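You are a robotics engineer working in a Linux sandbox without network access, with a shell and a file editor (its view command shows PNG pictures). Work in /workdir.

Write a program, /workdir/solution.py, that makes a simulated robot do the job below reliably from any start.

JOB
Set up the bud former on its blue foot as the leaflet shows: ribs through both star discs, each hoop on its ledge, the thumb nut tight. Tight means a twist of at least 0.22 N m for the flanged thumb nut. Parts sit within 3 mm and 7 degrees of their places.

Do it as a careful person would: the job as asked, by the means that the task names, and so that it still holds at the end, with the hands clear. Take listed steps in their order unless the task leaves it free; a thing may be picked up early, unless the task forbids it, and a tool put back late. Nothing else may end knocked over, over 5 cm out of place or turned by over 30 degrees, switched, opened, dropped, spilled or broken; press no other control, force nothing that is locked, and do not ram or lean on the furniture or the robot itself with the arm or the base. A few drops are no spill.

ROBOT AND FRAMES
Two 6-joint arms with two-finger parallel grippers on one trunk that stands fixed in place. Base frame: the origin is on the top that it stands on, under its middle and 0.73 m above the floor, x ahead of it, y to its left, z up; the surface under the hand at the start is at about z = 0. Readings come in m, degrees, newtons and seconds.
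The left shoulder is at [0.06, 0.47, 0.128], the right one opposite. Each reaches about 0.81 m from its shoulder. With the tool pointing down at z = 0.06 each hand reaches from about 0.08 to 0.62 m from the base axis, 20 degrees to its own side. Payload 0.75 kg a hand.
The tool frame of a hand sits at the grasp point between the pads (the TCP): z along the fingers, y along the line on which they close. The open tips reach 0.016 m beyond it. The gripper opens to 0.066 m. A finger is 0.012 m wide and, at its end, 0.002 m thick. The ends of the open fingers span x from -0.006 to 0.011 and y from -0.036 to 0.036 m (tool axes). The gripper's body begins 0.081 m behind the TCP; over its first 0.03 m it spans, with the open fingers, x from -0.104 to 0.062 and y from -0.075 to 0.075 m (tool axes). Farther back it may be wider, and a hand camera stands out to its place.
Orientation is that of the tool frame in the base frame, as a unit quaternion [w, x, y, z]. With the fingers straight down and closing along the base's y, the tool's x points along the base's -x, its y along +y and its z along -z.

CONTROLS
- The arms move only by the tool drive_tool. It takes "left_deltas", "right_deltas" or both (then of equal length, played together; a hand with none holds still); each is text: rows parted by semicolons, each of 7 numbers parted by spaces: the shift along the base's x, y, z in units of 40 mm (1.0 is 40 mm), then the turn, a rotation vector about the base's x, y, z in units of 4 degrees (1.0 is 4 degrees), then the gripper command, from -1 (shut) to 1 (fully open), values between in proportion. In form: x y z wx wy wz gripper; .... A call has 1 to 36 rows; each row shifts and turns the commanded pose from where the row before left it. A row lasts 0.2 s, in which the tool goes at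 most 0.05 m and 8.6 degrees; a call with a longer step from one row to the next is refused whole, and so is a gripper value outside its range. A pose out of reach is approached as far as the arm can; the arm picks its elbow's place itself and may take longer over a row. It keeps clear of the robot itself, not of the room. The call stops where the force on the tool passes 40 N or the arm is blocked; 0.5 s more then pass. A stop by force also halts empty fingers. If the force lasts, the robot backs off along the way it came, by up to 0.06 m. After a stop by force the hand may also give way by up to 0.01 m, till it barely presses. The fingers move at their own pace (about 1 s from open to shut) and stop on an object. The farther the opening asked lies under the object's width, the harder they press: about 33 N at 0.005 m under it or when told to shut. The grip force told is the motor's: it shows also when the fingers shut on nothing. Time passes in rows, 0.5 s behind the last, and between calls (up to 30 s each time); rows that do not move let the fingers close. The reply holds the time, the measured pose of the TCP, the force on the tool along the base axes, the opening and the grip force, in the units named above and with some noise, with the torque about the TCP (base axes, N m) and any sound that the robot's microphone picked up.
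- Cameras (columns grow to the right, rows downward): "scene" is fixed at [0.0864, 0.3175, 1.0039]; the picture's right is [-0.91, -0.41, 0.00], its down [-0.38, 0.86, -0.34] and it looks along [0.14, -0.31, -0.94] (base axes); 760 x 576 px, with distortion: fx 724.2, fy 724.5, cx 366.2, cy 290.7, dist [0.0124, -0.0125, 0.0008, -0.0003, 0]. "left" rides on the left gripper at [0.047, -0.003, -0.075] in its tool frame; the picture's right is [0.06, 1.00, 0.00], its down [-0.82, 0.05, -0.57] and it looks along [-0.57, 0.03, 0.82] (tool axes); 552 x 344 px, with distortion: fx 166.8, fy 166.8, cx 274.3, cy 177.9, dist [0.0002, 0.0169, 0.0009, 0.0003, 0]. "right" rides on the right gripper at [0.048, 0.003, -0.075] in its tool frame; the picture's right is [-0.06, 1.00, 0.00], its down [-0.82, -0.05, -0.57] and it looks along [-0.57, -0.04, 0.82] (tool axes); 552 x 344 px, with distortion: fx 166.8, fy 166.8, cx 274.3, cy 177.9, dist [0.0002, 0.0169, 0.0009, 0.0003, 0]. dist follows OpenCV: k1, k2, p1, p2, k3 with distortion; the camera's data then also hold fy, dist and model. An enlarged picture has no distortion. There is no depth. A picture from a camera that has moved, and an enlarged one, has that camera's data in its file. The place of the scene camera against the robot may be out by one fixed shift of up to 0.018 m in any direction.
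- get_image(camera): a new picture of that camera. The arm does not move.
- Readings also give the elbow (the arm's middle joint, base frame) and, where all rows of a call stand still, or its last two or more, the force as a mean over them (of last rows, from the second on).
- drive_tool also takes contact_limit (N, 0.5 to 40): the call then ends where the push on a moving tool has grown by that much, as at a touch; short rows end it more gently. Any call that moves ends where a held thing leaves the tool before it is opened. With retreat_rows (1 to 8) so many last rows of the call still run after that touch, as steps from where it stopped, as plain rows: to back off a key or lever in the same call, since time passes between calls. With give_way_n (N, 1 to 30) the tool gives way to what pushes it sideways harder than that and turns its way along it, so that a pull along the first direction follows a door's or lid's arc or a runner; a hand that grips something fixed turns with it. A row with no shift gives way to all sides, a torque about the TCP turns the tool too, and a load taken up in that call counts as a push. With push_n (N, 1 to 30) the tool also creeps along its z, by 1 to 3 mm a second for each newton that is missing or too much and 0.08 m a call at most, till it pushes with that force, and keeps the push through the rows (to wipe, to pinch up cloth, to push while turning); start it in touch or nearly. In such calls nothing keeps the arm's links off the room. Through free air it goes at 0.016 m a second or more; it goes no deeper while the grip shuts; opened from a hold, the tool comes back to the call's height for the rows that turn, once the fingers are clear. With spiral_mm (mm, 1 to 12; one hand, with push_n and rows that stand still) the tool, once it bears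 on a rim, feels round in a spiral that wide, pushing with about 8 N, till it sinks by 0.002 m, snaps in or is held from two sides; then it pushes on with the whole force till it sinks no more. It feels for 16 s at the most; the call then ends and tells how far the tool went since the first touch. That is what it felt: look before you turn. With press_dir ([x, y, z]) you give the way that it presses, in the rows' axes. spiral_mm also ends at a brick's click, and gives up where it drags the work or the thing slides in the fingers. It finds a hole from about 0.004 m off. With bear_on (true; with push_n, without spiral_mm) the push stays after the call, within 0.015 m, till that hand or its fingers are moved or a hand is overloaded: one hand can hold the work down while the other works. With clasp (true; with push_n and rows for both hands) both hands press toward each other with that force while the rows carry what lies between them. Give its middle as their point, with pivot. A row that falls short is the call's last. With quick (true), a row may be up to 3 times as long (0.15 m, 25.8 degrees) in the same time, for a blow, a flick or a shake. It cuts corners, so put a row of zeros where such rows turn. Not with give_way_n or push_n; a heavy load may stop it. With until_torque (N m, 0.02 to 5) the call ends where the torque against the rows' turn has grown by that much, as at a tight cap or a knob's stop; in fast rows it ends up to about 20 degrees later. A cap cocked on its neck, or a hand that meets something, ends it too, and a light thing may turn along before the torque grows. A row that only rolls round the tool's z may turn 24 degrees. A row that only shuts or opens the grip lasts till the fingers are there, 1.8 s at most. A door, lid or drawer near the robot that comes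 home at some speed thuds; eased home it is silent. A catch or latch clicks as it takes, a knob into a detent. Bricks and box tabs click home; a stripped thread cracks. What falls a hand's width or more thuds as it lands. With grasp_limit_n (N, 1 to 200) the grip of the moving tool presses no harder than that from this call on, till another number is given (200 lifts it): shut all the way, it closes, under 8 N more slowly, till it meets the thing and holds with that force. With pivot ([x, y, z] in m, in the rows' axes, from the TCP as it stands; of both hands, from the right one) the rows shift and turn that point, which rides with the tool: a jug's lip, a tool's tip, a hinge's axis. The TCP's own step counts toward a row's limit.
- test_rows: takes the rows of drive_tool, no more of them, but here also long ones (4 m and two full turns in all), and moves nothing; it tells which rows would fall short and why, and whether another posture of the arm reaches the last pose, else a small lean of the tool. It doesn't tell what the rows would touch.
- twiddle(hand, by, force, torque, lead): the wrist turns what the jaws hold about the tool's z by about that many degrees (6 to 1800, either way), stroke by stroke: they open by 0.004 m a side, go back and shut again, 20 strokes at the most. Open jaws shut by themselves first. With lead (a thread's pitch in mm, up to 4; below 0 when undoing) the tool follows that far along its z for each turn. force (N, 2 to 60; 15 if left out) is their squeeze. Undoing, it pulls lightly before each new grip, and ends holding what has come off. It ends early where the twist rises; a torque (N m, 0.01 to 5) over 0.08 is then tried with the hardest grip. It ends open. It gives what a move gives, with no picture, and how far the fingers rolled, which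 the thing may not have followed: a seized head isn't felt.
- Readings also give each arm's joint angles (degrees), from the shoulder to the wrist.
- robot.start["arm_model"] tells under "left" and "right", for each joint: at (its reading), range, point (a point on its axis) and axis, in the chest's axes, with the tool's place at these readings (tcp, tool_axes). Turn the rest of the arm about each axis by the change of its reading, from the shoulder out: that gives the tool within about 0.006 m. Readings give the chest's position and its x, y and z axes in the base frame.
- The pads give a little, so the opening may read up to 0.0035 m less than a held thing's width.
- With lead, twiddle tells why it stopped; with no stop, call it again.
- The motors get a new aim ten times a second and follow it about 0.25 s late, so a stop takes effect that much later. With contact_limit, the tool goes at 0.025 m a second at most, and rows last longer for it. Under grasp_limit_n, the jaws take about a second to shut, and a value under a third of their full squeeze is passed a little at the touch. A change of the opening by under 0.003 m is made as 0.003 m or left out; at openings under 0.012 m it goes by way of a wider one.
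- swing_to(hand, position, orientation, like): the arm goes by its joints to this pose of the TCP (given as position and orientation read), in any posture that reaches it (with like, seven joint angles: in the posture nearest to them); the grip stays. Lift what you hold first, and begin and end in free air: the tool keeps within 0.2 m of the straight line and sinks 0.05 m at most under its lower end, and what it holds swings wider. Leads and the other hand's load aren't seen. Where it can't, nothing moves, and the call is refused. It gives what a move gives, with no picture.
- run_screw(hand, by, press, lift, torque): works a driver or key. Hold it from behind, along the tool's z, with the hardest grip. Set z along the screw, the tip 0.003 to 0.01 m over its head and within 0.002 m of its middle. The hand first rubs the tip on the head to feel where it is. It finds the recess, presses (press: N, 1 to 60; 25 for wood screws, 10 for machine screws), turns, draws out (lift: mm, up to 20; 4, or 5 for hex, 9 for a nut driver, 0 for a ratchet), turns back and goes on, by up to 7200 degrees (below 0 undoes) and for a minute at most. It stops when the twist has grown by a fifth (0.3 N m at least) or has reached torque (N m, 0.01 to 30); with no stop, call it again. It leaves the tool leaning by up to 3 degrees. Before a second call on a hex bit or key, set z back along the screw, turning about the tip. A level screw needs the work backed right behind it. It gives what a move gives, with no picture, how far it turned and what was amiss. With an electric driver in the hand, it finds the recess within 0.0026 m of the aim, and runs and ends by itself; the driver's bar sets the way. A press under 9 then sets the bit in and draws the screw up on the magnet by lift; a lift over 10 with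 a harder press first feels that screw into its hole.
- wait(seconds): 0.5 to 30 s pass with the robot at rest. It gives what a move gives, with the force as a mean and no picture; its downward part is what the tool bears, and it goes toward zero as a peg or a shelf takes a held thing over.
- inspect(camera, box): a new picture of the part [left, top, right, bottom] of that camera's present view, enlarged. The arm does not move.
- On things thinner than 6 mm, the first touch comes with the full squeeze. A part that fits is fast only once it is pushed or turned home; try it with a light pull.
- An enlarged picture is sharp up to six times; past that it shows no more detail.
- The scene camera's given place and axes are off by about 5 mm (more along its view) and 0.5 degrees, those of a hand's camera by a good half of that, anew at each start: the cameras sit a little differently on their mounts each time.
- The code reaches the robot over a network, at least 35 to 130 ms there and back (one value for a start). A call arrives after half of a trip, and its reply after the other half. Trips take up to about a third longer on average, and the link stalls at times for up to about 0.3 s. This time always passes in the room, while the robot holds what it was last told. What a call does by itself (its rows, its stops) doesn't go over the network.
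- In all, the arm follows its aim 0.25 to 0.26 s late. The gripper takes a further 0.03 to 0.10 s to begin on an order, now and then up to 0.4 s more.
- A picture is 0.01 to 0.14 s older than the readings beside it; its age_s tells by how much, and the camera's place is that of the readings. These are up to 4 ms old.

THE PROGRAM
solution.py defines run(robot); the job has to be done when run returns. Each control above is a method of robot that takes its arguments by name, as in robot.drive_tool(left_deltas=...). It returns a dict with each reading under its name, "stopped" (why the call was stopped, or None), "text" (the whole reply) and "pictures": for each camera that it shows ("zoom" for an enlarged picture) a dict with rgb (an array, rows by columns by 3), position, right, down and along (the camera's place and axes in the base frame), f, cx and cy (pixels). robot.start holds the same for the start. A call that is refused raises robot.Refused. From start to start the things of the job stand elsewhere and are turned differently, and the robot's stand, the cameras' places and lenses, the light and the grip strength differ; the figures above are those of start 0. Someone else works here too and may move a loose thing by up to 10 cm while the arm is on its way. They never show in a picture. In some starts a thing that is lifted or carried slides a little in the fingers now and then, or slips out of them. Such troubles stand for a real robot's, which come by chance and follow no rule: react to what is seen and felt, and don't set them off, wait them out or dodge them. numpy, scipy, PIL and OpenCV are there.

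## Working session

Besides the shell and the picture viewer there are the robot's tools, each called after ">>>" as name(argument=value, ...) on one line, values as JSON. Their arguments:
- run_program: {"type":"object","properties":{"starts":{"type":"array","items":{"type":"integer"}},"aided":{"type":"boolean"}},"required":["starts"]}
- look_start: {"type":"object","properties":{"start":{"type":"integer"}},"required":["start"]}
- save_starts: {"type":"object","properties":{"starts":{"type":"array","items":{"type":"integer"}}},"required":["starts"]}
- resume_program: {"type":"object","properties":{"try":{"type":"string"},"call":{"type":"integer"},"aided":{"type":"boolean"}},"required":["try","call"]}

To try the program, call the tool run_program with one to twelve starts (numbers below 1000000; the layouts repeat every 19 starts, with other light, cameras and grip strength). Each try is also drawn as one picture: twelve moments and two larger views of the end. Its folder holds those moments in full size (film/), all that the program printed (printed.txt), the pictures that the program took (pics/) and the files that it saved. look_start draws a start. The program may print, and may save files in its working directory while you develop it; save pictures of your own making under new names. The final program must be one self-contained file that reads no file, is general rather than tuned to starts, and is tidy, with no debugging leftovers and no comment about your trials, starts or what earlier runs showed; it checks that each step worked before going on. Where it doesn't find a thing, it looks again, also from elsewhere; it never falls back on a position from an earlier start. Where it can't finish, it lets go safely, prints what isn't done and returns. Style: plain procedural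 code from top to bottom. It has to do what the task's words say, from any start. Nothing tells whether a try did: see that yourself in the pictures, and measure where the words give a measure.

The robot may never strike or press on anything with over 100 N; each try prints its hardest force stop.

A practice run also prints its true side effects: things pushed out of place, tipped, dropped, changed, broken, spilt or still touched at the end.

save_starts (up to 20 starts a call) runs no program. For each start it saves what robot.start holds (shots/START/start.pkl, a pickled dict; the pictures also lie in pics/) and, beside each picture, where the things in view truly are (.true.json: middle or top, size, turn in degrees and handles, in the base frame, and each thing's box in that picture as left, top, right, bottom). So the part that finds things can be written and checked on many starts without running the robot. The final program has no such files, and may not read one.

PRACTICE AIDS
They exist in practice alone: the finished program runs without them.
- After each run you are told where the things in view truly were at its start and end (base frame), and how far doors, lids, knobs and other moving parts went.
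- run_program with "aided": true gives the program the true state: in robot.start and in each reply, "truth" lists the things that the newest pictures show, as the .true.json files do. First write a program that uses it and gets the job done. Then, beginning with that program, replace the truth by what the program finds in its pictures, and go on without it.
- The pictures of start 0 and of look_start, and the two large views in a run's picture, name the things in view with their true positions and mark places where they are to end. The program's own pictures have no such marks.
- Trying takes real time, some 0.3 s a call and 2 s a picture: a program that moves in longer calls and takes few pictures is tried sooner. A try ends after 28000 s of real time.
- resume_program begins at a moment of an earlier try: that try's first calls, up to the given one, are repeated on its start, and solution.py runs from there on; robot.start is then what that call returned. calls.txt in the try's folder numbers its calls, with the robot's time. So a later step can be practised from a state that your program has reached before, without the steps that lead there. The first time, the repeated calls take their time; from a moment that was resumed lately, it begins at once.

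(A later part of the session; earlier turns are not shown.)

```bash
cd /workdir && cat src/g_find.py src/h_plan.py
```

```text
# ---------------------------------------------------------------- finding the parts

MAP_PIXEL = 1.25


def missing(names):
    return [name for name in names if things[name]["T"] is None]


def pending(kind):
    return [name for name, thing in things.items() if thing["kind"] == kind and thing["seat"] is None]


def lose(name):
    """The part is not where it was thought to be."""
    things[name].update(last=[things[name]["T"]], T=None, seat=None)


def find_leaflet(view):
    poses = [pose((540, y, 0), (0, 0, a)) for y in (-100, 0, 100) for a in range(-12, 13, 2)]
    T, share, _ = match(view, [(LEAFLET, SAME)], poses, 70, (50, 60, 3, 0.5, 0.5, 6))
    log("leaflet", T[:3, 3], share)
    return pose(-10 * X) @ levelled(T) if share > 0.4 else None


def top_view(views, middle, half, level, dark):
    """The views laid flat on a level with their edges averaged. For a dark part, darkness and its outline count too."""
    size = (2 * half + 1, 2 * half + 1)
    top = dict(T=pose(middle + (level + 5000) * Z, (180, 0, 0)), rgb=np.zeros(size, np.uint8), f=5000 / MAP_PIXEL, centre=half, dist=None)
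    total, count = np.zeros((9, *size), np.float32), np.full(size, 0.3, np.float32)
    for view in views:
        free = np.full(view["rgb"].shape[:2], 255, np.uint8)
        for (body, T), part in product(view["fingers"][:2], (slice(0, 16), slice(16, 32))):
            cv2.fillConvexPoly(free, cv2.convexHull(project(view, apply(T, body["corners"][part])).astype(np.int32)), 0)
        square = prism(circle(100, 4), level, level)[:4] + view["T"][:3, 3] * (1, 1, 0)
        flatten = cv2.getPerspectiveTransform(*[project(v, square).astype(np.float32) for v in (view, top)])
        free = cv2.erode(cv2.warpPerspective(free, flatten, size), np.ones((15, 15), np.uint8))
        x, y, w, h = cv2.boundingRect(free)
        if w and h:
            crop = np.s_[y:y + h, x:x + w]
            flat = cv2.warpPerspective(cv2.GaussianBlur(view["rgb"], (0, 0), 0.8), flatten, size)[crop]
            red, seen = flat[..., 0], free[crop] > 0
            for layer, values in zip(total, [*edge_maps(slopes_of(flat), 1.2), red < 0.8 * np.median(red[seen])]):
                layer[crop] += values * seen
            count[crop] += seen
    total /= count
    for layer, values in zip(total, edge_maps(slopes_of(200 + 52 * total[8] ** 2), 1.2) if dark else ()):
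        layer += 2 * values
    return dict(top, maps=total[:8]), cv2.blur(total[8], (11, 11)) if dark else np.ones(size)


def taken(points):
    """Which of the points lie within something known, behind the robot or behind the leaflet."""
    solid = [(KINDS[t["kind"]]["hull"], t["T"]) for t in things.values() if t["T"] is not None and "hoop" not in t["kind"]]
    out = (points[..., 0] < 0) | (apply(inv(fixtures["leaflet"][1]), points)[..., 0] > 0)
    for body, T in [*solid, *fixtures.values()]:
        near = norm(points - apply(T, body["middle"])) < body["radius"]
        for planes in body["planes"]:
            out[near] |= (apply(inv(T), points[near]) @ planes[:, :3].T + planes[:, 3]).max(1) < 0
    return out


def candidates(kind, views, middle, reach):
    """Free places where the outline of a part at rest suits the views best."""
    body, pixels, found = KINDS[kind]["body"], int(reach / MAP_PIXEL), []
    u, v = np.meshgrid(*2 * [np.linspace(-reach, reach, pixels // 2)])
    for level, rests in KINDS[kind]["rests"].items():
        top, darkness = top_view(views, middle, pixels + 64, level, "sleeve" in kind)
        free = ~taken(middle + np.dstack([u, -v, np.full(u.shape, apply(rests[0], body["middle"])[2])]))
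        weight = darkness[64:-64, 64:-64] * cv2.resize(free.astype(np.float32), (2 * pixels + 1, 2 * pixels + 1))
        best = []
        for T in slide(top, [(body, SAME)], [pose(middle) @ R for R in rests], pixels, keep=60, most=120, weight=weight):
            if all(norm(apply(T, body["middle"]) - apply(B, body["middle"])) > 8 for B in best):
                best.append(T)
        found += best[:4]
    return found


def weigh(views, parts, T, spread):
    """Fit the parts to all views. They differ a little in their errors, so each one judges the result on its own."""
    T = fit(views, parts, T, spread, bodies(), (6, 4, 3, 2))[0]
    counts = [len(seen_edges(v, [(b, T @ P) for b, P in parts], [*bodies(), *v["fingers"]])[0]) for v in views]
    shares = [n * match(v, parts, [T], 9, (2, 2, 1, 0.2, 0.2, 0.2), bodies(), 1)[1] for v, n in zip(views, counts) if n]
    return T, sum(shares) / (sum(counts) + 10)


def identify(names, views, middle, reach):
    """Give each of these parts the free place that the views bear out best, if any does."""
    fits = [(name, *weigh(views, [(body_of(name), SAME)], T, (4, 4, 1, 1, 1, 6)))
            for name in names for T in things[name]["last"] + candidates(things[name]["kind"], views, middle, reach)]
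    for name, T, share in sorted(fits, key=lambda f: -f[2]):
        log("cand", name, T[:3, 3], share)
        if things[name]["T"] is None and share > 0.62 and not taken(apply(T, [body_of(name)["middle"]]))[0]:
            things[name]["T"] = squared(views, things[name]["kind"], T)


def identify_rack(views, middle, reach):
    """The rack looks much the same turned round or a place farther on; the ribs in it tell."""
    rib, slots = body_of(RIBS[0]), np.array([k for k in range(8) if things[RIBS[k]]["T"] is None])
    parts = [(body_of("rack"), SAME)] + [(rib, pose((0, k * RACK_PITCH, 0))) for k in slots]
    poses = [T @ inv(RACK_MIDDLE) @ spin(a) @ RACK_MIDDLE for T in candidates("rack", views, middle, reach) for a in (0, 180)]
    fits = [fit(views, parts, T, (4, 4, 1, 0.3, 0.3, 2), bodies(), (6, 4, 3, 2)) for T in poses]
    T = max(fits, key=lambda f: f[1], default=[SAME])[0]
    shares = [weigh(views, [(rib, SAME)], T @ pose((0, k * RACK_PITCH, 0)), (1, 1, 1, 0.3, 0.3, 0.3))[1] for k in range(-2, 10)]
    first = max(range(5), key=lambda k: np.take(shares, slots + k).sum())
    log("rack", np.array(shares))
    if np.take(shares, slots + first).max() > 0.6:
        things["rack"]["T"] = T = T @ pose((0, (first - 2) * RACK_PITCH, 0))
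        for k in slots[np.take(shares, slots + first) > 0.4]:
            things[RIBS[k]]["T"] = T @ pose((0, k * RACK_PITCH, 0))


def refine_leaflet(views):
    parts, rough = [(LEAFLET, SAME)], fixtures["leaflet"][1]
    fits = [fit(views, parts, rough @ pose((x, y, 0)), (5, 10, 1, 0.5, 0.5, 2)) for x in range(-18, 37, 6) for y in (-12, 0, 12)]
    T, share = weigh(views, parts, max(fits, key=lambda f: f[1])[0], (5, 10, 1, 0.5, 0.5, 2))
    log("leaflet", rough[:3, 3], T[:3, 3], share)
    if share > 0.6:
        fixtures["leaflet"] = LEAFLET, T


def add_stand(name, first, second, pieces):
    """A stand that reaches from under one part to under another."""
    if name not in fixtures and not missing([first, second]):
        a, b = things[first]["T"][:3, 3], things[second]["T"][:3, 3]
        fixtures[name] = shape(pieces(norm(b - a)), 1), pose(a * (1, 1, 0), (0, 0, azimuth(b - a)))


def peg_board(length):
    return [block(-42, length + 42, -32, 32, 0, 12)] + [rod(5, 12, 32, 12) + k * length / 3 * X for k in (1, 2)]


def hoop_rails(length):
    return [block(-78, length + 68, y0, y1, 0, top) for y0, y1, top in ((-30, 30, 12), (-26, -17, 27.5), (17, 26, 27.5))]


def identify_all(views):
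    middle, reach = np.array([290.0, 100.0, 0.0]), 420
    if missing(RIBS):
        for name in ["rack", *pending("rib")]:
            things[name]["T"] = None
        identify_rack(views, middle, reach)
    for group in (("wide disc", "narrow disc", *HOOPS), ("short sleeve", "long sleeve", "nut", *missing(RIBS)[:1])):
        identify(missing(group), views, middle, reach)
        add_stand("board", "wide disc", "narrow disc", peg_board)
        add_stand("rails", "large hoop", "middle hoop", hoop_rails)


def survey_views(hand, places):
    views = []
    for place in places:
        try:
            travel(hand, vantage(hand, place, 380, 0, 10))
        except Trouble:
            continue
        views.append(picture(hand, [place], 150))
        keep("survey", views[-1])
    return views


def survey_places(hand, shift=0):
    """A round over the hand's half of the table."""
    rows = (-20, -200) if hand == "right" else (150, 350)
    return [np.array([x + shift, y + shift, 0.0]) for y, order in zip(rows, (1, -1)) for x in (130, 300, 450)[::order]]


def survey(mishaps):
    """Calibrate both hands on the foot, and find all the parts."""
    things["foot"]["T"], state["sightings"], views = pose((320, 0, 0) + 50 * bool(mishaps) * heading(120 * mishaps)), [], []
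    fixtures["unseen"] = shape([block(40, 540, -330, 440, 0, 165)], 8), SAME
    for hand in arms:
        park(hand)
    for hand in ("right", "left"):
        sightings = calibrate_hand(hand)
        views += [(hand, view) for view in survey_views(hand, survey_places(hand))]
        park(hand)
    for hand, view in views:
        view["T"] = eye_pose(arms[hand], view["q"], arms[hand]["cal"])
    views = [view for _, view in views]
    things["foot"]["T"] = squared(sightings, "foot", things["foot"]["T"])
    del fixtures["unseen"]
    refine_leaflet(views)
    identify_all(views)
    find_again([name for name in things if name != "rack"])


def nearest_hand(place):
    return min(arms, key=lambda hand: norm(place - arms[hand]["shoulder"]))


def find_again(names):
    """Look for those of the parts that are missing: round the place where each was last, then all over the table."""
    for name in missing(names):
        for T in things[name]["last"]:
            place = apply(T, body_of(name)["middle"]) * (1, 1, 0)
            hand = nearest_hand(place)
            park(other(hand))
            identify([name], survey_views(hand, [place + 70 * heading(a) for a in (0, 120, 240)]), place, 160)
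    for shift in (50, -50):
        if missing(names):
            views = []
            for hand in arms:
                park(other(hand))
                views += survey_views(hand, survey_places(hand, shift))
            identify_all(views)


def find_foot(hand):
    """The foot stands loose, so it may have been moved."""
    F = levelled(things["foot"]["T"])
    travel(hand, vantage(hand, F[:3, 3] + 50 * Z, 350, 0, 25))
    view = picture(hand, [F[:3, 3] + 10 * Z, F[:3, 3] + 110 * Z], 170)
    poses = [pose((x, y, 0)) @ F @ spin(a) for x, y, a in product((-80, 0, 80), (-80, 0, 80), range(-20, 21, 5))]
    T, share, _ = match(view, assembly(), poses, 50 * view["f"][0] / 350, (40, 40, 2, 0.4, 0.4, 5), keep=6)
    log("refoot", share, gap(F, T))
    if share > 0.5:
        things["foot"]["T"] = T


def start_up(robot):
    start = robot.start
    state.update(robot=robot, readings=dict(start), observer=None,
                 lenses={c: make_view(p) for c, p in start["pictures"].items()})
    for hand in ("left", "right"):
        arm = arms[hand] = make_arm(start["arm_model"][hand], start["chest position"])
        arm.update(aim=read_pose(hand), mount=inv(read_pose(hand)) @ state["lenses"][hand]["T"])
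        fixtures[hand + " base"] = shape([rod(110, 0, 25), rod(70, 25, 170)], 6), pose(arm["shoulder"] * (1, 1, 0))
    for name in [*KINDS, *RIBS]:
        if name != "rib":
            things[name] = dict(kind="rib" if name.startswith("rib") else name, T=None, seat=None, last=[])
    fixtures["mast"] = shape([rod(50, 0, 55), rod(40, 55, 110), apply(pose((0, 0, 90), (0, -19, 0)), rod(24, 0, 600))], 4), SAME
    fixtures["other work"] = shape([block(170, 700, -800, -330, 0, 110)], 8), SAME
    fixtures["other leaflet"] = LEAFLET, pose((470, -560, 0))
    leaflet = find_leaflet(state["lenses"]["scene"])
    fixtures["leaflet"] = LEAFLET, pose((470, 0, 0)) if leaflet is None else leaflet


# ---------------------------------------------------------------- choosing a hand and a grasp

HANDOVER_COST = 12


def jaws_for(width):
    return min(width + (10 if width < 10 else 14), FULL_OPENING)


def seats(name):
    """The poses that a part may take next in the former, in the foot's frame, each with a cost."""
    kind = things[name]["kind"]
    height = pose((0, 0, SEAT_HEIGHTS[kind]))
    if kind in HOOPS:
        return [(0, height @ spin(a + 22.5)) for a in range(0, 360, 45)]
    if kind != "rib":
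        return [(0, height @ S) for S in KINDS[kind]["turns"] if S[2, 2] > 0]
    # The far sockets are filled first, since the hands cannot reach them over other ribs.
    used = [azimuth(t["seat"][:3, 0]) for t in things.values() if t["kind"] == "rib" and t["seat"] is not None]
    free = [height @ spin(a) for a in range(0, 360, 45) if all(abs(wrap(a - b)) > 20 for b in used)]
    farthest = max(on_foot(S)[0, 0] for S in free)
    return [(6 * (on_foot(S)[0, 0] < farthest - 0.2), S) for S in free if used or on_foot(S)[0, 0] == farthest]


def way_in(kind, seat, drop):
    """Poses of a part on its way to its seat, or to where it is let go to slide down the rest of the way."""
    if kind == "rib":
        return [seat @ pose(shift) for shift in ((36, 0, 20), (0, 0, 20), (0, 0, 0))]
    return [pose((0, 0, z)) @ seat for z in np.linspace(ROD_TOP + 14 - seat[2, 3], drop, 5)]


def reach_lane(P, width):
    """Poses of the tool with the jaws' opening, in to a grasp or back from it."""
    return [(P @ pose((0, 0, -back)), jaws_for(width)) for back in (0, 50, 25, 12)]


def lane_strain(hand, lane):
    arm, total, first = arms[hand], 0, None
    for T, _ in lane:
        q = joints_to(arm, T)
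        first = q if first is None else first
        total = max(total, strain(arm, q) if np.abs(q - first).max() < 60 else np.inf)
        if total == np.inf:
            break
    return total


def crowding(groups, cloud):
    """What the lack of room costs for these groups of solids; endless where one of them touches the cloud."""
    least = 40
    for group in groups:
        least = min(least, clearance(group, cloud))
        if least < 1:
            return np.inf
    return 4 * np.exp(-least / 3)


def best_lane(hand, options, cloud):
    """The cheapest of the (cost, lane, result) options, with the arm's strain and the lack of room counted in."""
    arm, best = arms[hand], (np.inf, None)
    for cost, lane, result in sorted(((c + lane_strain(hand, lane), lane, result) for c, lane, result in options), key=cheapness):
        if cost >= best[0]:
            break
        best = min(best, (cost + crowding((solids(arm, joints_to(arm, T), gape) for T, gape in lane), cloud), result), key=cheapness)
    return best


def best_pick(hand, name, G, width, cloud):
    """The cost of picking up the part with a grasp, and which of the part's own turns suits best."""
    places = [(things[name]["T"] @ S @ G, S) for S in KINDS[things[name]["kind"]]["turns"]]
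    return best_lane(hand, [(0, reach_lane(P, width) + [(pose(30 * Z) @ P, width)], S) for P, S in places], cloud)


def best_place(hand, name, G, width, cloud):
    """The cost of setting the part with a grasp, its seat, and how far above the seat to let it go."""
    kind, options = things[name]["kind"], []
    for cost, seat in seats(name):
        for drop in (0,) if kind in ("rib", "nut") else (0, 8, 16, 24, 32, 44):
            way = [(T @ G, width) for T in way_in(kind, on_foot(seat), drop)]
            if lane_strain(hand, way[:1]) == np.inf:
                break
            options.append((cost + (drop / 16) ** 2, reach_lane(way[-1][0], width) + way, (seat, drop)))
    return best_lane(hand, options, cloud)


def placings(hand, name):
    """The part's grasps, each with its cost for setting the part with this hand; high where it cannot."""
    cloud = obstacles(hand, [name], False)
    return [(cost + min(best_place(hand, name, G, width, cloud)[0], 30 + chance.uniform(0, 5)), width, G)
            for cost, width, G in KINDS[things[name]["kind"]]["grasps"]]


def meeting_place(giver, name, first, second):
    """The cost and pose of the part in the air, where the giver and the other hand can both have their (grasp, width)."""
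    hands = {giver: first, other(giver): second}
    across = unit(hands["right"][0][:3, 2] - hands["left"][0][:3, 2] + 1e-3)
    align = pose(turn=unit(np.cross(across, Y) + 1e-6) * np.degrees(np.arccos(across @ Y))) @ pose(-body_of(name)["middle"])
    options = []
    for _ in range(400):
        T = pose(chance.uniform((170, -200, 200), (400, 250, 330)), chance.normal(0, 20, 3)) @ pose(turn=chance.uniform(0, 360) * Y) @ align
        options.append((sum(lane_strain(hand, reach_lane(T @ G, width)[:2]) for hand, (G, width) in hands.items()), T))
    cloud = obstacles(giver, [name], False)
    for cost, T in sorted(options, key=cheapness):
        both = [solids(arms[hand], joints_to(arms[hand], T @ G), width) for hand, (G, width) in hands.items()]
        if cost < np.inf and clearance([*both[0], *both[1], (body_of(name), T)], cloud) > 30:
            return cost, T
    return np.inf, None


def plan_handover(giver, name, G, width, takes):
    """The cost of passing a part held by a grasp to the other hand, where they meet, and which of the takes it uses."""
    aloft, options, best = pose((0, 0, 1000)), [], (np.inf, None)
    cloud = np.vstack([apply(T, body["skin"]) for P, gape in reach_lane(aloft @ G, width)[::2] for body, T in hand_solids(P, gape)])
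    for cost, take_width, take in sorted(takes, key=cheapness):
        for S in KINDS[things[name]["kind"]]["turns"] if len(options) < 12 else ():
            tight = 3 * crowding((hand_solids(P, gape) for P, gape in reach_lane(aloft @ S @ take, take_width)), cloud)
            options += [(cost + tight, S, take, take_width)] if tight < 4 else []
    for cost, S, take, take_width in sorted(options, key=cheapness):
        if cost + 1 < best[0]:
            meeting, T = meeting_place(giver, name, (G, width), (S @ take, take_width))
            best = min(best, (cost + meeting, (T, S, take, take_width)), key=cheapness)
    return best


def plan_pick(name, whim):
    """Which hand takes the part, and how. After a mishap, whim brings other choices into play."""
    grasps = sorted(((c + chance.uniform(0, whim), w, G) for c, w, G in KINDS[things[name]["kind"]]["grasps"]), key=cheapness)
    clouds, picks, best = {hand: obstacles(hand, [name], False) for hand in arms}, [], (np.inf, None)
    for (cost, width, G), hand in product(grasps, arms):
        picking, turn = best_pick(hand, name, G, width, clouds[hand]) if cost < best[0] else (np.inf, None)
        if cost + picking < best[0]:
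            picks.append((cost + picking, (hand, turn, G, width)))
            best = min(best, (cost + picking + best_place(hand, name, G, width, clouds[hand])[0], picks[-1][1]), key=cheapness)
    takes = {hand: placings(other(hand), name) for hand in arms} if best[0] > HANDOVER_COST + 3 else {}
    for cost, (hand, turn, G, width) in sorted(picks, key=cheapness) if takes else ():
        if cost + HANDOVER_COST + min(takes[hand], key=cheapness)[0] + 1 < best[0]:
            cost += HANDOVER_COST + plan_handover(hand, name, G, width, takes[hand])[0]
            best = min(best, (cost, (hand, turn, G, width)), key=cheapness)
    if best[1] is None:
        raise Trouble(f"no hand can take the {name}")
    log("PLAN", name, best[1][0], best[0], "width", best[1][3], "lean", 180 - tilt_of(best[1][2]), best[1][2][:3, 3])
    return best[1]
```

```bash
cd /workdir && cat src/i_act.py src/j_set.py
```

```text
# ---------------------------------------------------------------- taking and holding parts

PADS = pose((2.5, 0, 10))


def look_at(camera, name, poses, margin):
    return picture(camera, np.vstack([apply(T, KINDS[things[name]["kind"]]["hull"]["corners"]) for T in poses]), margin)


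def sight(view, name, poses, doubt, spread):
    """Look for a part within doubt millimetres of one of the poses. Returns its pose and how well the view shows it."""
    reach = doubt * view["f"][0] / max(apply(inv(view["T"]), apply(poses[0], body_of(name)["middle"]))[2], 40)
    T, share, _ = match(view, [(body_of(name), SAME)], poses, min(reach, 90), spread, bodies([name]))
    keep("sight", view, name=name, T=T, share=share)
    return T, share


def assembly():
    """The foot and the parts on it, in the foot's frame."""
    return [(body_of("foot"), SAME)] + [(body_of(n), t["seat"]) for n, t in things.items() if t["seat"] is not None]


def foot_in(view):
    """Where a view shows the foot with the parts on it, if it does."""
    F = levelled(things["foot"]["T"])
    loose = bodies(["foot"] + [n for n, t in things.items() if t["seat"] is not None])
    T, share, _ = match(view, assembly(), [F], 40, (3, 3, 2, 0.4, 0.4, 0.7), loose)
    log("foot", share, gap(things["foot"]["T"], T))
    keep("foot", view, name="foot", T=T, share=share)
    return T if share > 0.4 else None


def sight_foot(hand, points):
    """Take the foot's place as this hand's camera sees it from here, so that the arm's own errors cancel."""
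    view = picture(hand, apply(things["foot"]["T"], points), 10)
    F = foot_in(view)
    if F is None:
        raise Trouble("the foot is not where it was")
    things["foot"]["T"] = F
    return view


def side_views(name, T):
    """The observing hand's view of a part at the former, if it has one, set right by where it shows the foot."""
    if state["observer"] is None:
        return []
    view = look_at(state["observer"], name, [T], 15)
    F = foot_in(view)
    return [] if F is None else [dict(view, T=on_foot(inv(F)) @ view["T"])]


def sight_in_all(views, name, poses, doubt, spread):
    """Look for a part in the last of the views, and fit it to them all."""
    T, share = sight(views[-1], name, poses, doubt, spread)
    if len(views) > 1:
        T, share, _ = fit(views, [(body_of(name), SAME)], T, spread, bodies([name]), (5, 3, 2))
    return T, share


def holding(hand):
    return max(arms[hand]["width"] - 5, 1) < opening_now(hand) < arms[hand]["width"] + 3


def check_hold(hand):
    """Measure how the part sits in the fingers. It may have slid, or swung about the pads."""
    arm, name, before, pads = arms[hand], arms[hand]["load"], part_pose(hand), tool_pose(hand) @ PADS
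    if not holding(hand):
        raise Trouble(f"the {name} has slipped in the fingers")
    axes = np.kron(np.eye(2), pads[:3, :3])
    axes[:3, 3:] = np.radians(np.cross(pads[:3, :3].T, before[:3, 3] - pads[:3, 3])).T
    spread = axes @ np.diag(np.square([1, 0.7, 1, 3 if name in HOOPS else 1.2, 2, 1.2])) @ axes.T
    best, best_share = before, 0
    for swing, doubt, enough in ((0, 2, 0.8), (6, 2, 0.62), (39, 12, 0)):
        angles = range(-swing, swing + 1, 3)
        poses = [pads @ pose(turn=(a, b, 0)) @ inv(pads) @ before for a in (angles if name in HOOPS else [0]) for b in angles]
        if swing != 6:
            views = [look_at(hand, name, poses, doubt + 8)] + side_views(name, before)
        T, share = sight_in_all(views, name, poses, doubt, spread)
        log("hold", swing, share, gap(SAME, inv(pads) @ T @ inv(before) @ pads), opening_now(hand))
        if share > best_share + 0.06:
            best, best_share = T, share
        if best_share > enough:
            break
    if best_share < 0.4:
        raise Trouble(f"the camera does not make out the {name} in the fingers")
    arm["hold"] = inv(tool_pose(hand)) @ best


def take(hand, name, turn, G, width):
    """Close the fingers on a part, guided by the hand's camera."""
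    arm, T = arms[hand], things[name]["T"] @ turn
    arm["width"] = width
    set_jaws(hand, jaws_for(width))
    travel(hand, joints_to(arm, T @ G @ pose((0, 0, -50))))
    for back, doubt, within in ((18, 10, 3), (0, 3, (1 if "disc" in name else 1.3, 1.8, 1.8))):
        view = look_at(hand, name, [T], doubt + 6)
        seen, share = sight(view, name, [T], doubt, (doubt, doubt, doubt / 2, 0.7, 0.7, 2))
        log("see", name, share, gap(T, seen))
        if share < 0.55:
            lose(name)
            raise Trouble(f"the {name} is not where it was")
        T = things[name]["T"] = seen
        land(hand, T @ G @ pose((0, 0, -back)), within, T @ G @ pose((0, 0, -back - 9)), PADS[:3, 3])
    set_jaws(hand, 0)
    log("shut", opening_now(hand), state["readings"][hand + "_finger_force"], gap(tool_pose(hand), T @ G))
    if not holding(hand):
        raise Trouble(f"the fingers missed the {name}")
    hold = inv(tool_pose(hand)) @ squared([view], things[name]["kind"], T)
    hold[1, 3] += inv(G)[1, 3] - hold[1, 3]
    arm.update(load=name, hold=hold)


def let_go(hand):
    """Ease off, open the fingers and draw them back."""
    arm = arms[hand]
    if arm["load"]:
        things[arm["load"]]["T"], arm["load"] = part_pose(hand), None
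    follow(hand, [joints_now(hand)] * 2, False)
    set_jaws(hand, jaws_for(arm["width"]))
    glide(hand, tool_pose(hand) @ pose((0, 0, -45)), 4, False)


def carry(hand, poses, pace):
    """Bring the held part straight through the poses."""
    stops = [tool_pose(hand)] + [T @ inv(arms[hand]["hold"]) for T in poses]
    follow(hand, [joints_now(hand)] + [q for A, B in zip(stops, stops[1:]) for q in line(hand, A, B, pace)[1:]], False)


def lift_clear(hand):
    """Lift the held part out of whatever it stands in, the former included."""
    name, T = arms[hand]["load"], part_pose(hand)
    x, y, z = apply(inv(things["foot"]["T"]), T[:3, 3])
    if name in RIBS and np.hypot(x, y) < 40 and z < 70:
        up = pose(max(PLATE_TOP + 20 - z, 0) * Z) @ T
        carry(hand, [up, up @ pose((42 - np.hypot(x, y), 0, 0))], 3)
    elif name not in RIBS and np.hypot(x, y) < 15 and z < ROD_TOP + 14:
        carry(hand, [pose((ROD_TOP + 14 - z) * Z) @ T], 4)
    elif z < 150:
        carry(hand, [pose(32 * Z) @ T], 4)


def pick(name, whim):
    hand, turn, G, width = plan_pick(name, whim)
    park(other(hand))
    take(hand, name, turn, G, width)
    lift_clear(hand)
    check_hold(hand)
    return hand


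def hand_over(giver):
    """Pass the held part to the other hand in the air."""
    arm, name, taker = arms[giver], arms[giver]["load"], other(giver)
    cost, plan = plan_handover(giver, name, inv(arm["hold"]), arm["width"], placings(taker, name))
    if plan is None:
        raise Trouble(f"the hands cannot pass the {name}")
    log("HANDOVER", name, giver, cost, plan[0][:3, 3])
    park(taker)
    travel(giver, joints_to(arm, plan[0] @ inv(arm["hold"])))
    check_hold(giver)
    things[name]["T"] = part_pose(giver)
    take(taker, name, *plan[1:])
    let_go(giver)
    check_hold(taker)
    park(giver)
    return taker


def put_down(hand):
    """Lower the held part, as it hangs, to a free place on the table and let it go."""
    arm, name, T = arms[hand], arms[hand]["load"], part_pose(hand)
    cloud, hull, options = obstacles(hand), KINDS[things[name]["kind"]]["hull"], []
    low = min(apply(P, body["corners"])[:, 2].min() for body, P in [(hull, T), *hand_solids(tool_pose(hand), FULL_OPENING)])
    for place, turn in product(table_grid(40), range(0, 360, 45)):
        P = pose(place + 2 * Z) @ spin(turn) @ pose((-T[0, 3], -T[1, 3], -low)) @ T
        if clearance([(hull, pose(30 * Z) @ P)], cloud + 30 * Z) > 25:
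            lane = reach_lane(P @ inv(arm["hold"]), arm["width"]) + [(pose(40 * Z) @ P @ inv(arm["hold"]), arm["width"])]
            options.append((norm(P[:3, 3] - T[:3, 3]) / 100, lane, P))
    P = best_lane(hand, options, cloud)[1]
    if P is None:
        raise Trouble(f"there is no free place for the {name}")
    travel(hand, joints_to(arm, pose(40 * Z) @ P @ inv(arm["hold"])))
    carry(hand, [P], 3)
    let_go(hand)
    lose(name)


# ---------------------------------------------------------------- setting parts

TAB = np.array([33.0, 0, 0])
NUT_PITCH = 1.25


def post_observer(hand, seat):
    """A hand's camera sees its rib only edge on, so bring the other hand to where it sees most of it from the side."""
    eye, S, name = other(hand), on_foot(seat), arms[hand]["load"]
    arm, target, best = arms[eye], apply(S, (30, 0, 50)), (0, None)
    work = [b for T in way_in("rib", S, 0) for b in solids(arms[hand], joints_to(arms[hand], T @ inv(arms[hand]["hold"])), 16)]
    cloud = np.vstack([obstacles(eye, (), False)] + [apply(T, body["skin"]) for body, T in work])
    for turn, tilt in product(range(-90, 91, 15), (50, 65, 80)):
        q = joints_to(arm, gazing(arm, target, 300, turn, tilt))
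        if strain(arm, q) < 3 and room(eye, q, cloud) > 30:
            view = dict(state["lenses"][eye], T=eye_pose(arm, q, arm["cal"]))
            points, _ = seen_edges(view, [(body_of(name), S @ pose((0, 0, 14)))], bodies([name]) + work[4:8])
            best = min(best, (-(points[:, 2] < 90).sum() * (0.3 + abs(unit(target - view["T"][:3, 3]) @ S[:3, 1])), q), key=cheapness)
    log("observer", best[0])
    if best[1] is not None:
        travel(eye, best[1])
        state["observer"] = eye


def land_part(hand, T, within, back, point=(0, 0, 0)):
    grasp_pose = inv(arms[hand]["hold"])
    land(hand, T @ grasp_pose, within, T @ pose(back) @ grasp_pose, apply(arms[hand]["hold"], point))


def sway_about(hand, T, sway):
    """Circle the held part twice about the pose T, by shifts and turns in its own axes."""
    arm, t = arms[hand], np.linspace(0, 4 * np.pi, 21)
    swing = np.stack([np.cos(t), np.sin(t), 0 * t, np.sin(t / 2), 0 * t, np.sin(t / 2)], 1) * sway
    swing *= np.clip(4 - np.abs(2 * t / np.pi - 4), 0, 1)[:, None]
    follow(hand, [joints_now(hand)] + [joints_to(arm, T @ pose(s[:3], s[3:]) @ inv(arm["hold"])) for s in swing], False)


def feed(hand, goal, sway):
    """Push the held part down to the goal. Where it catches, sway it ever wider under a light push."""
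    size, last, caught = 0.4, np.inf, np.inf
    for _ in range(40):
        left = part_pose(hand)[2, 3] - goal[2, 3]
        log("feed", left, gap(part_pose(hand), goal), np.array(state["readings"][hand + "_contact_force"]))
        if left < 2:
            return
        if last - left > 1.5:
            carry(hand, [pose(max(left - 8, -3) * Z) @ goal], 3)
        elif size < 4.5 or caught - left > 4:
            size, caught = 1.2 if caught - left > 4 else size + 0.8, left
            log("sway", size)
            sway_about(hand, pose((left - 8) * Z) @ goal, size * sway)
        else:
            break
        last = left
    raise Trouble(f"the {arms[hand]['load']} does not go on")


def at_height(seat, z):
    return on_foot(pose((z - seat[2, 3]) * Z) @ seat)


def thread_on(hand, seat, drop):
    """Put the held part over the rod's tip and on down to just above its seat. The nut stays on the tip."""
    name = arms[hand]["load"]
    lowest = seat[2, 3] + max(drop, 0 if name == "nut" else 4 if name in HOOPS else 12)
    entry = max(SQUARE_TOP - 10, lowest)
    sight_foot(hand, rod(20, 90, ROD_TOP))
    land_part(hand, at_height(seat, ROD_TOP + 4), 1.5, 9 * Z)
    feed(hand, at_height(seat, entry), np.array([1, 1, 0, 0, 0, 1.2 if "disc" in name else 0]))
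    for z in np.linspace(entry, lowest, int((entry - lowest + 10) / 20) + 1)[1:]:
        carry(hand, [at_height(seat, z)], 3)
        log("down", gap(part_pose(hand), at_height(seat, z)))
        if part_pose(hand)[2, 3] - z > 11:
            break
    check_hold(hand)


def rib_pose(seat, out, side, up=20, lean=0, yaw=0):
    """A rib off its seat: outward, sideways and upward, leaning out and turned about its inner edge."""
    return on_foot(seat) @ pose((20 + out, side, up + 20), (0, lean, 0)) @ spin(yaw) @ pose((-20, 0, -20))


def rib_offset(hand, seat, point):
    return apply(inv(on_foot(seat)) @ part_pose(hand), point) - point


def enter_slot(hand, seat, disc, view):
    """Lead the rib's inner edge into a disc's slot: one corner first, swept across the slot's mouth."""
    radius, D = KINDS[disc]["body"]["corners"][:, 0].max(), things[disc]["T"]
    T, share = sight(view, disc, [D @ spin(a) for a in range(-4, 5)], 1, (0.3, 0.3, 0.3, 0.2, 0.2, 1))
    middle = np.radians(gap(D, T)[5]) * radius if share > 0.6 and len(pending("rib")) == 8 else 0
    edge = np.array([20, 0, SEAT_HEIGHTS[disc] - PLATE_TOP - 16])
    mouth, yaw = radius - 20 - 0.07 * (edge[2] - 20), 10 if disc == "wide disc" else 5
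    for side in middle + np.array([0, 1.5, -1.5, 3, -3]):
        land_part(hand, rib_pose(seat, mouth + 4, side - 2, 20, 4, yaw), (2, 1, 3), 9 * X, edge)
        carry(hand, [rib_pose(seat, mouth - 1.5, side - 2, 20, 4, yaw), rib_pose(seat, mouth - 4.5, side + 3, 20, 4, yaw),
                     rib_pose(seat, mouth - 7, side, 20, 4)], 1)
        check_hold(hand)
        log("entered", disc, side, radius - 20 - rib_offset(hand, seat, edge)[0])
        if rib_offset(hand, seat, edge)[0] < radius - 23:
            return
        carry(hand, [rib_pose(seat, mouth + 8, side, 20, 4)], 3)
    raise Trouble(f"the rib does not go into the {disc}")


def enter_socket(hand, seat):
    """Set the rib's tab down, each time where the socket is likeliest to be after the misses so far, till it sinks in."""
    grid = np.mgrid[-4:4.1:0.2, -3:3.1:0.2].reshape(2, -1).T
    odds = np.exp(-0.5 * ((grid / (1.3, 0.9)) ** 2).sum(1))
    for hop in range(12):
        out, side = max(grid, key=lambda g: odds @ np.exp(-norm(grid - g) ** 2))
        carry(hand, [rib_pose(seat, out, side, 16), rib_pose(seat, out, side, 3)], 2)
        if hop % 2 and rib_offset(hand, seat, TAB)[2] > 8:
            sway_about(hand, rib_pose(seat, out, side, 4), np.array([1.5, 1.5, 0, 0, 0, 0]))
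        check_hold(hand)
        at = rib_offset(hand, seat, TAB)
        log("hop", hop, out, side, at)
        if at[2] < 8:
            carry(hand, [rib_pose(seat, *at[:2], -1)], 2)
            return
        odds *= 1 - 0.8 * np.exp(-0.5 * (norm(grid - at[:2]) / 0.5) ** 2)
        carry(hand, [rib_pose(seat, *at[:2], 19)], 3)
    raise Trouble("the rib does not go into its socket")


def slot_in(hand, seat):
    """Slide the held rib sideways into both discs' slots, and then down into its socket."""
    sight_foot(hand, rod(50, 14, 120))
    check_hold(hand)
    view = picture(hand, apply(on_foot(seat), block(0, 45, -25, 25, 36, 104)), 5)
    for disc in ("wide disc", "narrow disc"):
        enter_slot(hand, seat, disc, view)
    carry(hand, [rib_pose(seat, 1, 0)], 2)
    check_hold(hand)
    enter_socket(hand, seat)


def confirm(hand, name, seat):
    """See whether a part that was let go has come to rest on its seat, or has stuck on the way."""
    for top in (seat[2, 3], seat[2, 3] + 24 if name in RIBS else ROD_TOP):
        heights = np.arange(seat[2, 3], top + 1, 4)
        view = sight_foot(hand, rod(15, seat[2, 3] - 10, top + 40) if name not in RIBS + HOOPS else rod(60, 50, ROD_TOP))
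        views = [view] + side_views(name, on_foot(seat))
        T, share = sight_in_all(views, name, [at_height(seat, z) for z in heights], 4, (2, 2, 3, 2, 2, 3))
        off = gap(on_foot(seat), T)
        log("SET", name, share, off)
        if share > 0.55 and norm(off[:3]) < 3.5 and norm(off[3:5]) < 3.5:
            things[name]["seat"] = seat
            return
    things[name]["T"] = T
    if share < 0.55:
        lose(name)
    raise Trouble(f"the {name} is not in its place")


def set_part(hand, seat, drop):
    arm, name = arms[hand], arms[hand]["load"]
    log("PLACE", name, hand, "drop", drop, azimuth(on_foot(seat)[:3, 0]))
    park(other(hand))
    travel(hand, joints_to(arm, way_in(things[name]["kind"], on_foot(seat), 0)[0] @ inv(arm["hold"])))
    try:
        if name in RIBS:
            post_observer(hand, seat)
            slot_in(hand, seat)
        else:
            check_hold(hand)
            thread_on(hand, seat, drop)
    except Trouble as trouble:
        log("TROUBLE", trouble)
        if holding(hand):
            raise
    let_go(hand)
    confirm(hand, name, seat)
    state["observer"] = None


def over_nut(hand, height, twist, back=0):
    """The tool's pose in which the wrist's twist alone turns the nut: upright, or as nearly so as the arm reaches."""
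    arm, knob = arms[hand], apply(things["foot"]["T"], (height + 13) * Z)
    for lean in np.arange(0, 8, 0.5):
        T = pose(knob) @ spin(azimuth(knob - arm["shoulder"])) @ pose(turn=(0, 180 - lean - back / 2, 0)) @ pose((0, 0, -10 - back))
        if joints_to(arm, T)[2] > 18:
            break
    return T @ spin(twist)


def twist_now(hand):
    """The torque with which the thing in the fingers resists being screwed on."""
    return -np.array(state["readings"][hand + "_torque"]) @ tool_pose(hand)[:3, 2]


def screw_on(hand, height):
    """Turn the nut by three quarters of a turn, or till it bears and then a little more. Returns the twist reached."""
    arm, roll = arms[hand], np.eye(6)[5]
    ends = [joints_to(arm, over_nut(hand, height - NUT_PITCH * (twist + 135) / 360, twist)) for twist in (-135, 135)]
    try:
        drive(hand, [q + lag(q, roll) for q in np.linspace(*ends, 36 if height > RIB_TOP + 3 else 108)], until_torque=0.25)
        return 0
    except Trouble as trouble:
        log("STOP", trouble, height, twist_now(hand))
        if not holding(hand):
            raise
    q, twists = joints_now(hand), [0, 0]
    for more in range(1, 10):
        drive(hand, [q + lag(q, roll) + more * roll] * 3)
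        twists.append(twist_now(hand))
        if min(twists[-2:]) > 0.33:
            break
    log("twists", np.array(twists))
    return sorted(twists)[-2]


def tighten():
    """Screw the nut down stroke by stroke, till it lies on the ribs and holds a twist well over the one asked for."""
    nut, hand = things["nut"], nearest_hand(things["foot"]["T"][:3, 3])
    arm, height, twist = arms[hand], nut["seat"][2, 3], 0
    arm["width"] = 29
    park(other(hand))
    set_jaws(hand, jaws_for(29))
    travel(hand, joints_to(arm, over_nut(hand, height, -135, 28)))
    for _ in range(24):
        poses = [at_height(nut["seat"], z) @ spin(a) for z in np.arange(RIB_TOP, ROD_TOP, 3) for a in (0, 10, 20)]
        seat, nut["seat"] = nut["seat"], None
        T, share = sight(sight_foot(hand, rod(45, 110, 185)), "nut", poses, 3, (1, 1, 2, 1, 1, 5))
        log("NUT", share, gap(things["foot"]["T"], T))
        if share < 0.45:
            lose("nut")
            raise Trouble("the nut is not on the rod")
        height = np.clip(apply(inv(things["foot"]["T"]), T[:3, 3])[2], RIB_TOP, SEAT_HEIGHTS["nut"])
        nut["seat"] = pose((height - seat[2, 3]) * Z) @ seat
        if twist > 0.28 and height < RIB_TOP + 2:
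            return
        land(hand, over_nut(hand, height, -135), (2, 2.5, 2.5), over_nut(hand, height, -135, 12), PADS[:3, 3])
        set_jaws(hand, 0)
        if not holding(hand):
            raise Trouble("the fingers missed the nut")
        twist = screw_on(hand, height)
        follow(hand, [joints_now(hand)] * 2, False)
        set_jaws(hand, jaws_for(29))
        follow(hand, list(np.linspace(joints_now(hand), joints_to(arm, over_nut(hand, height, -135)), 36)), False)
        glide(hand, over_nut(hand, height, -135, 20), 4, False)
    raise Trouble("the nut does not come tight")
```

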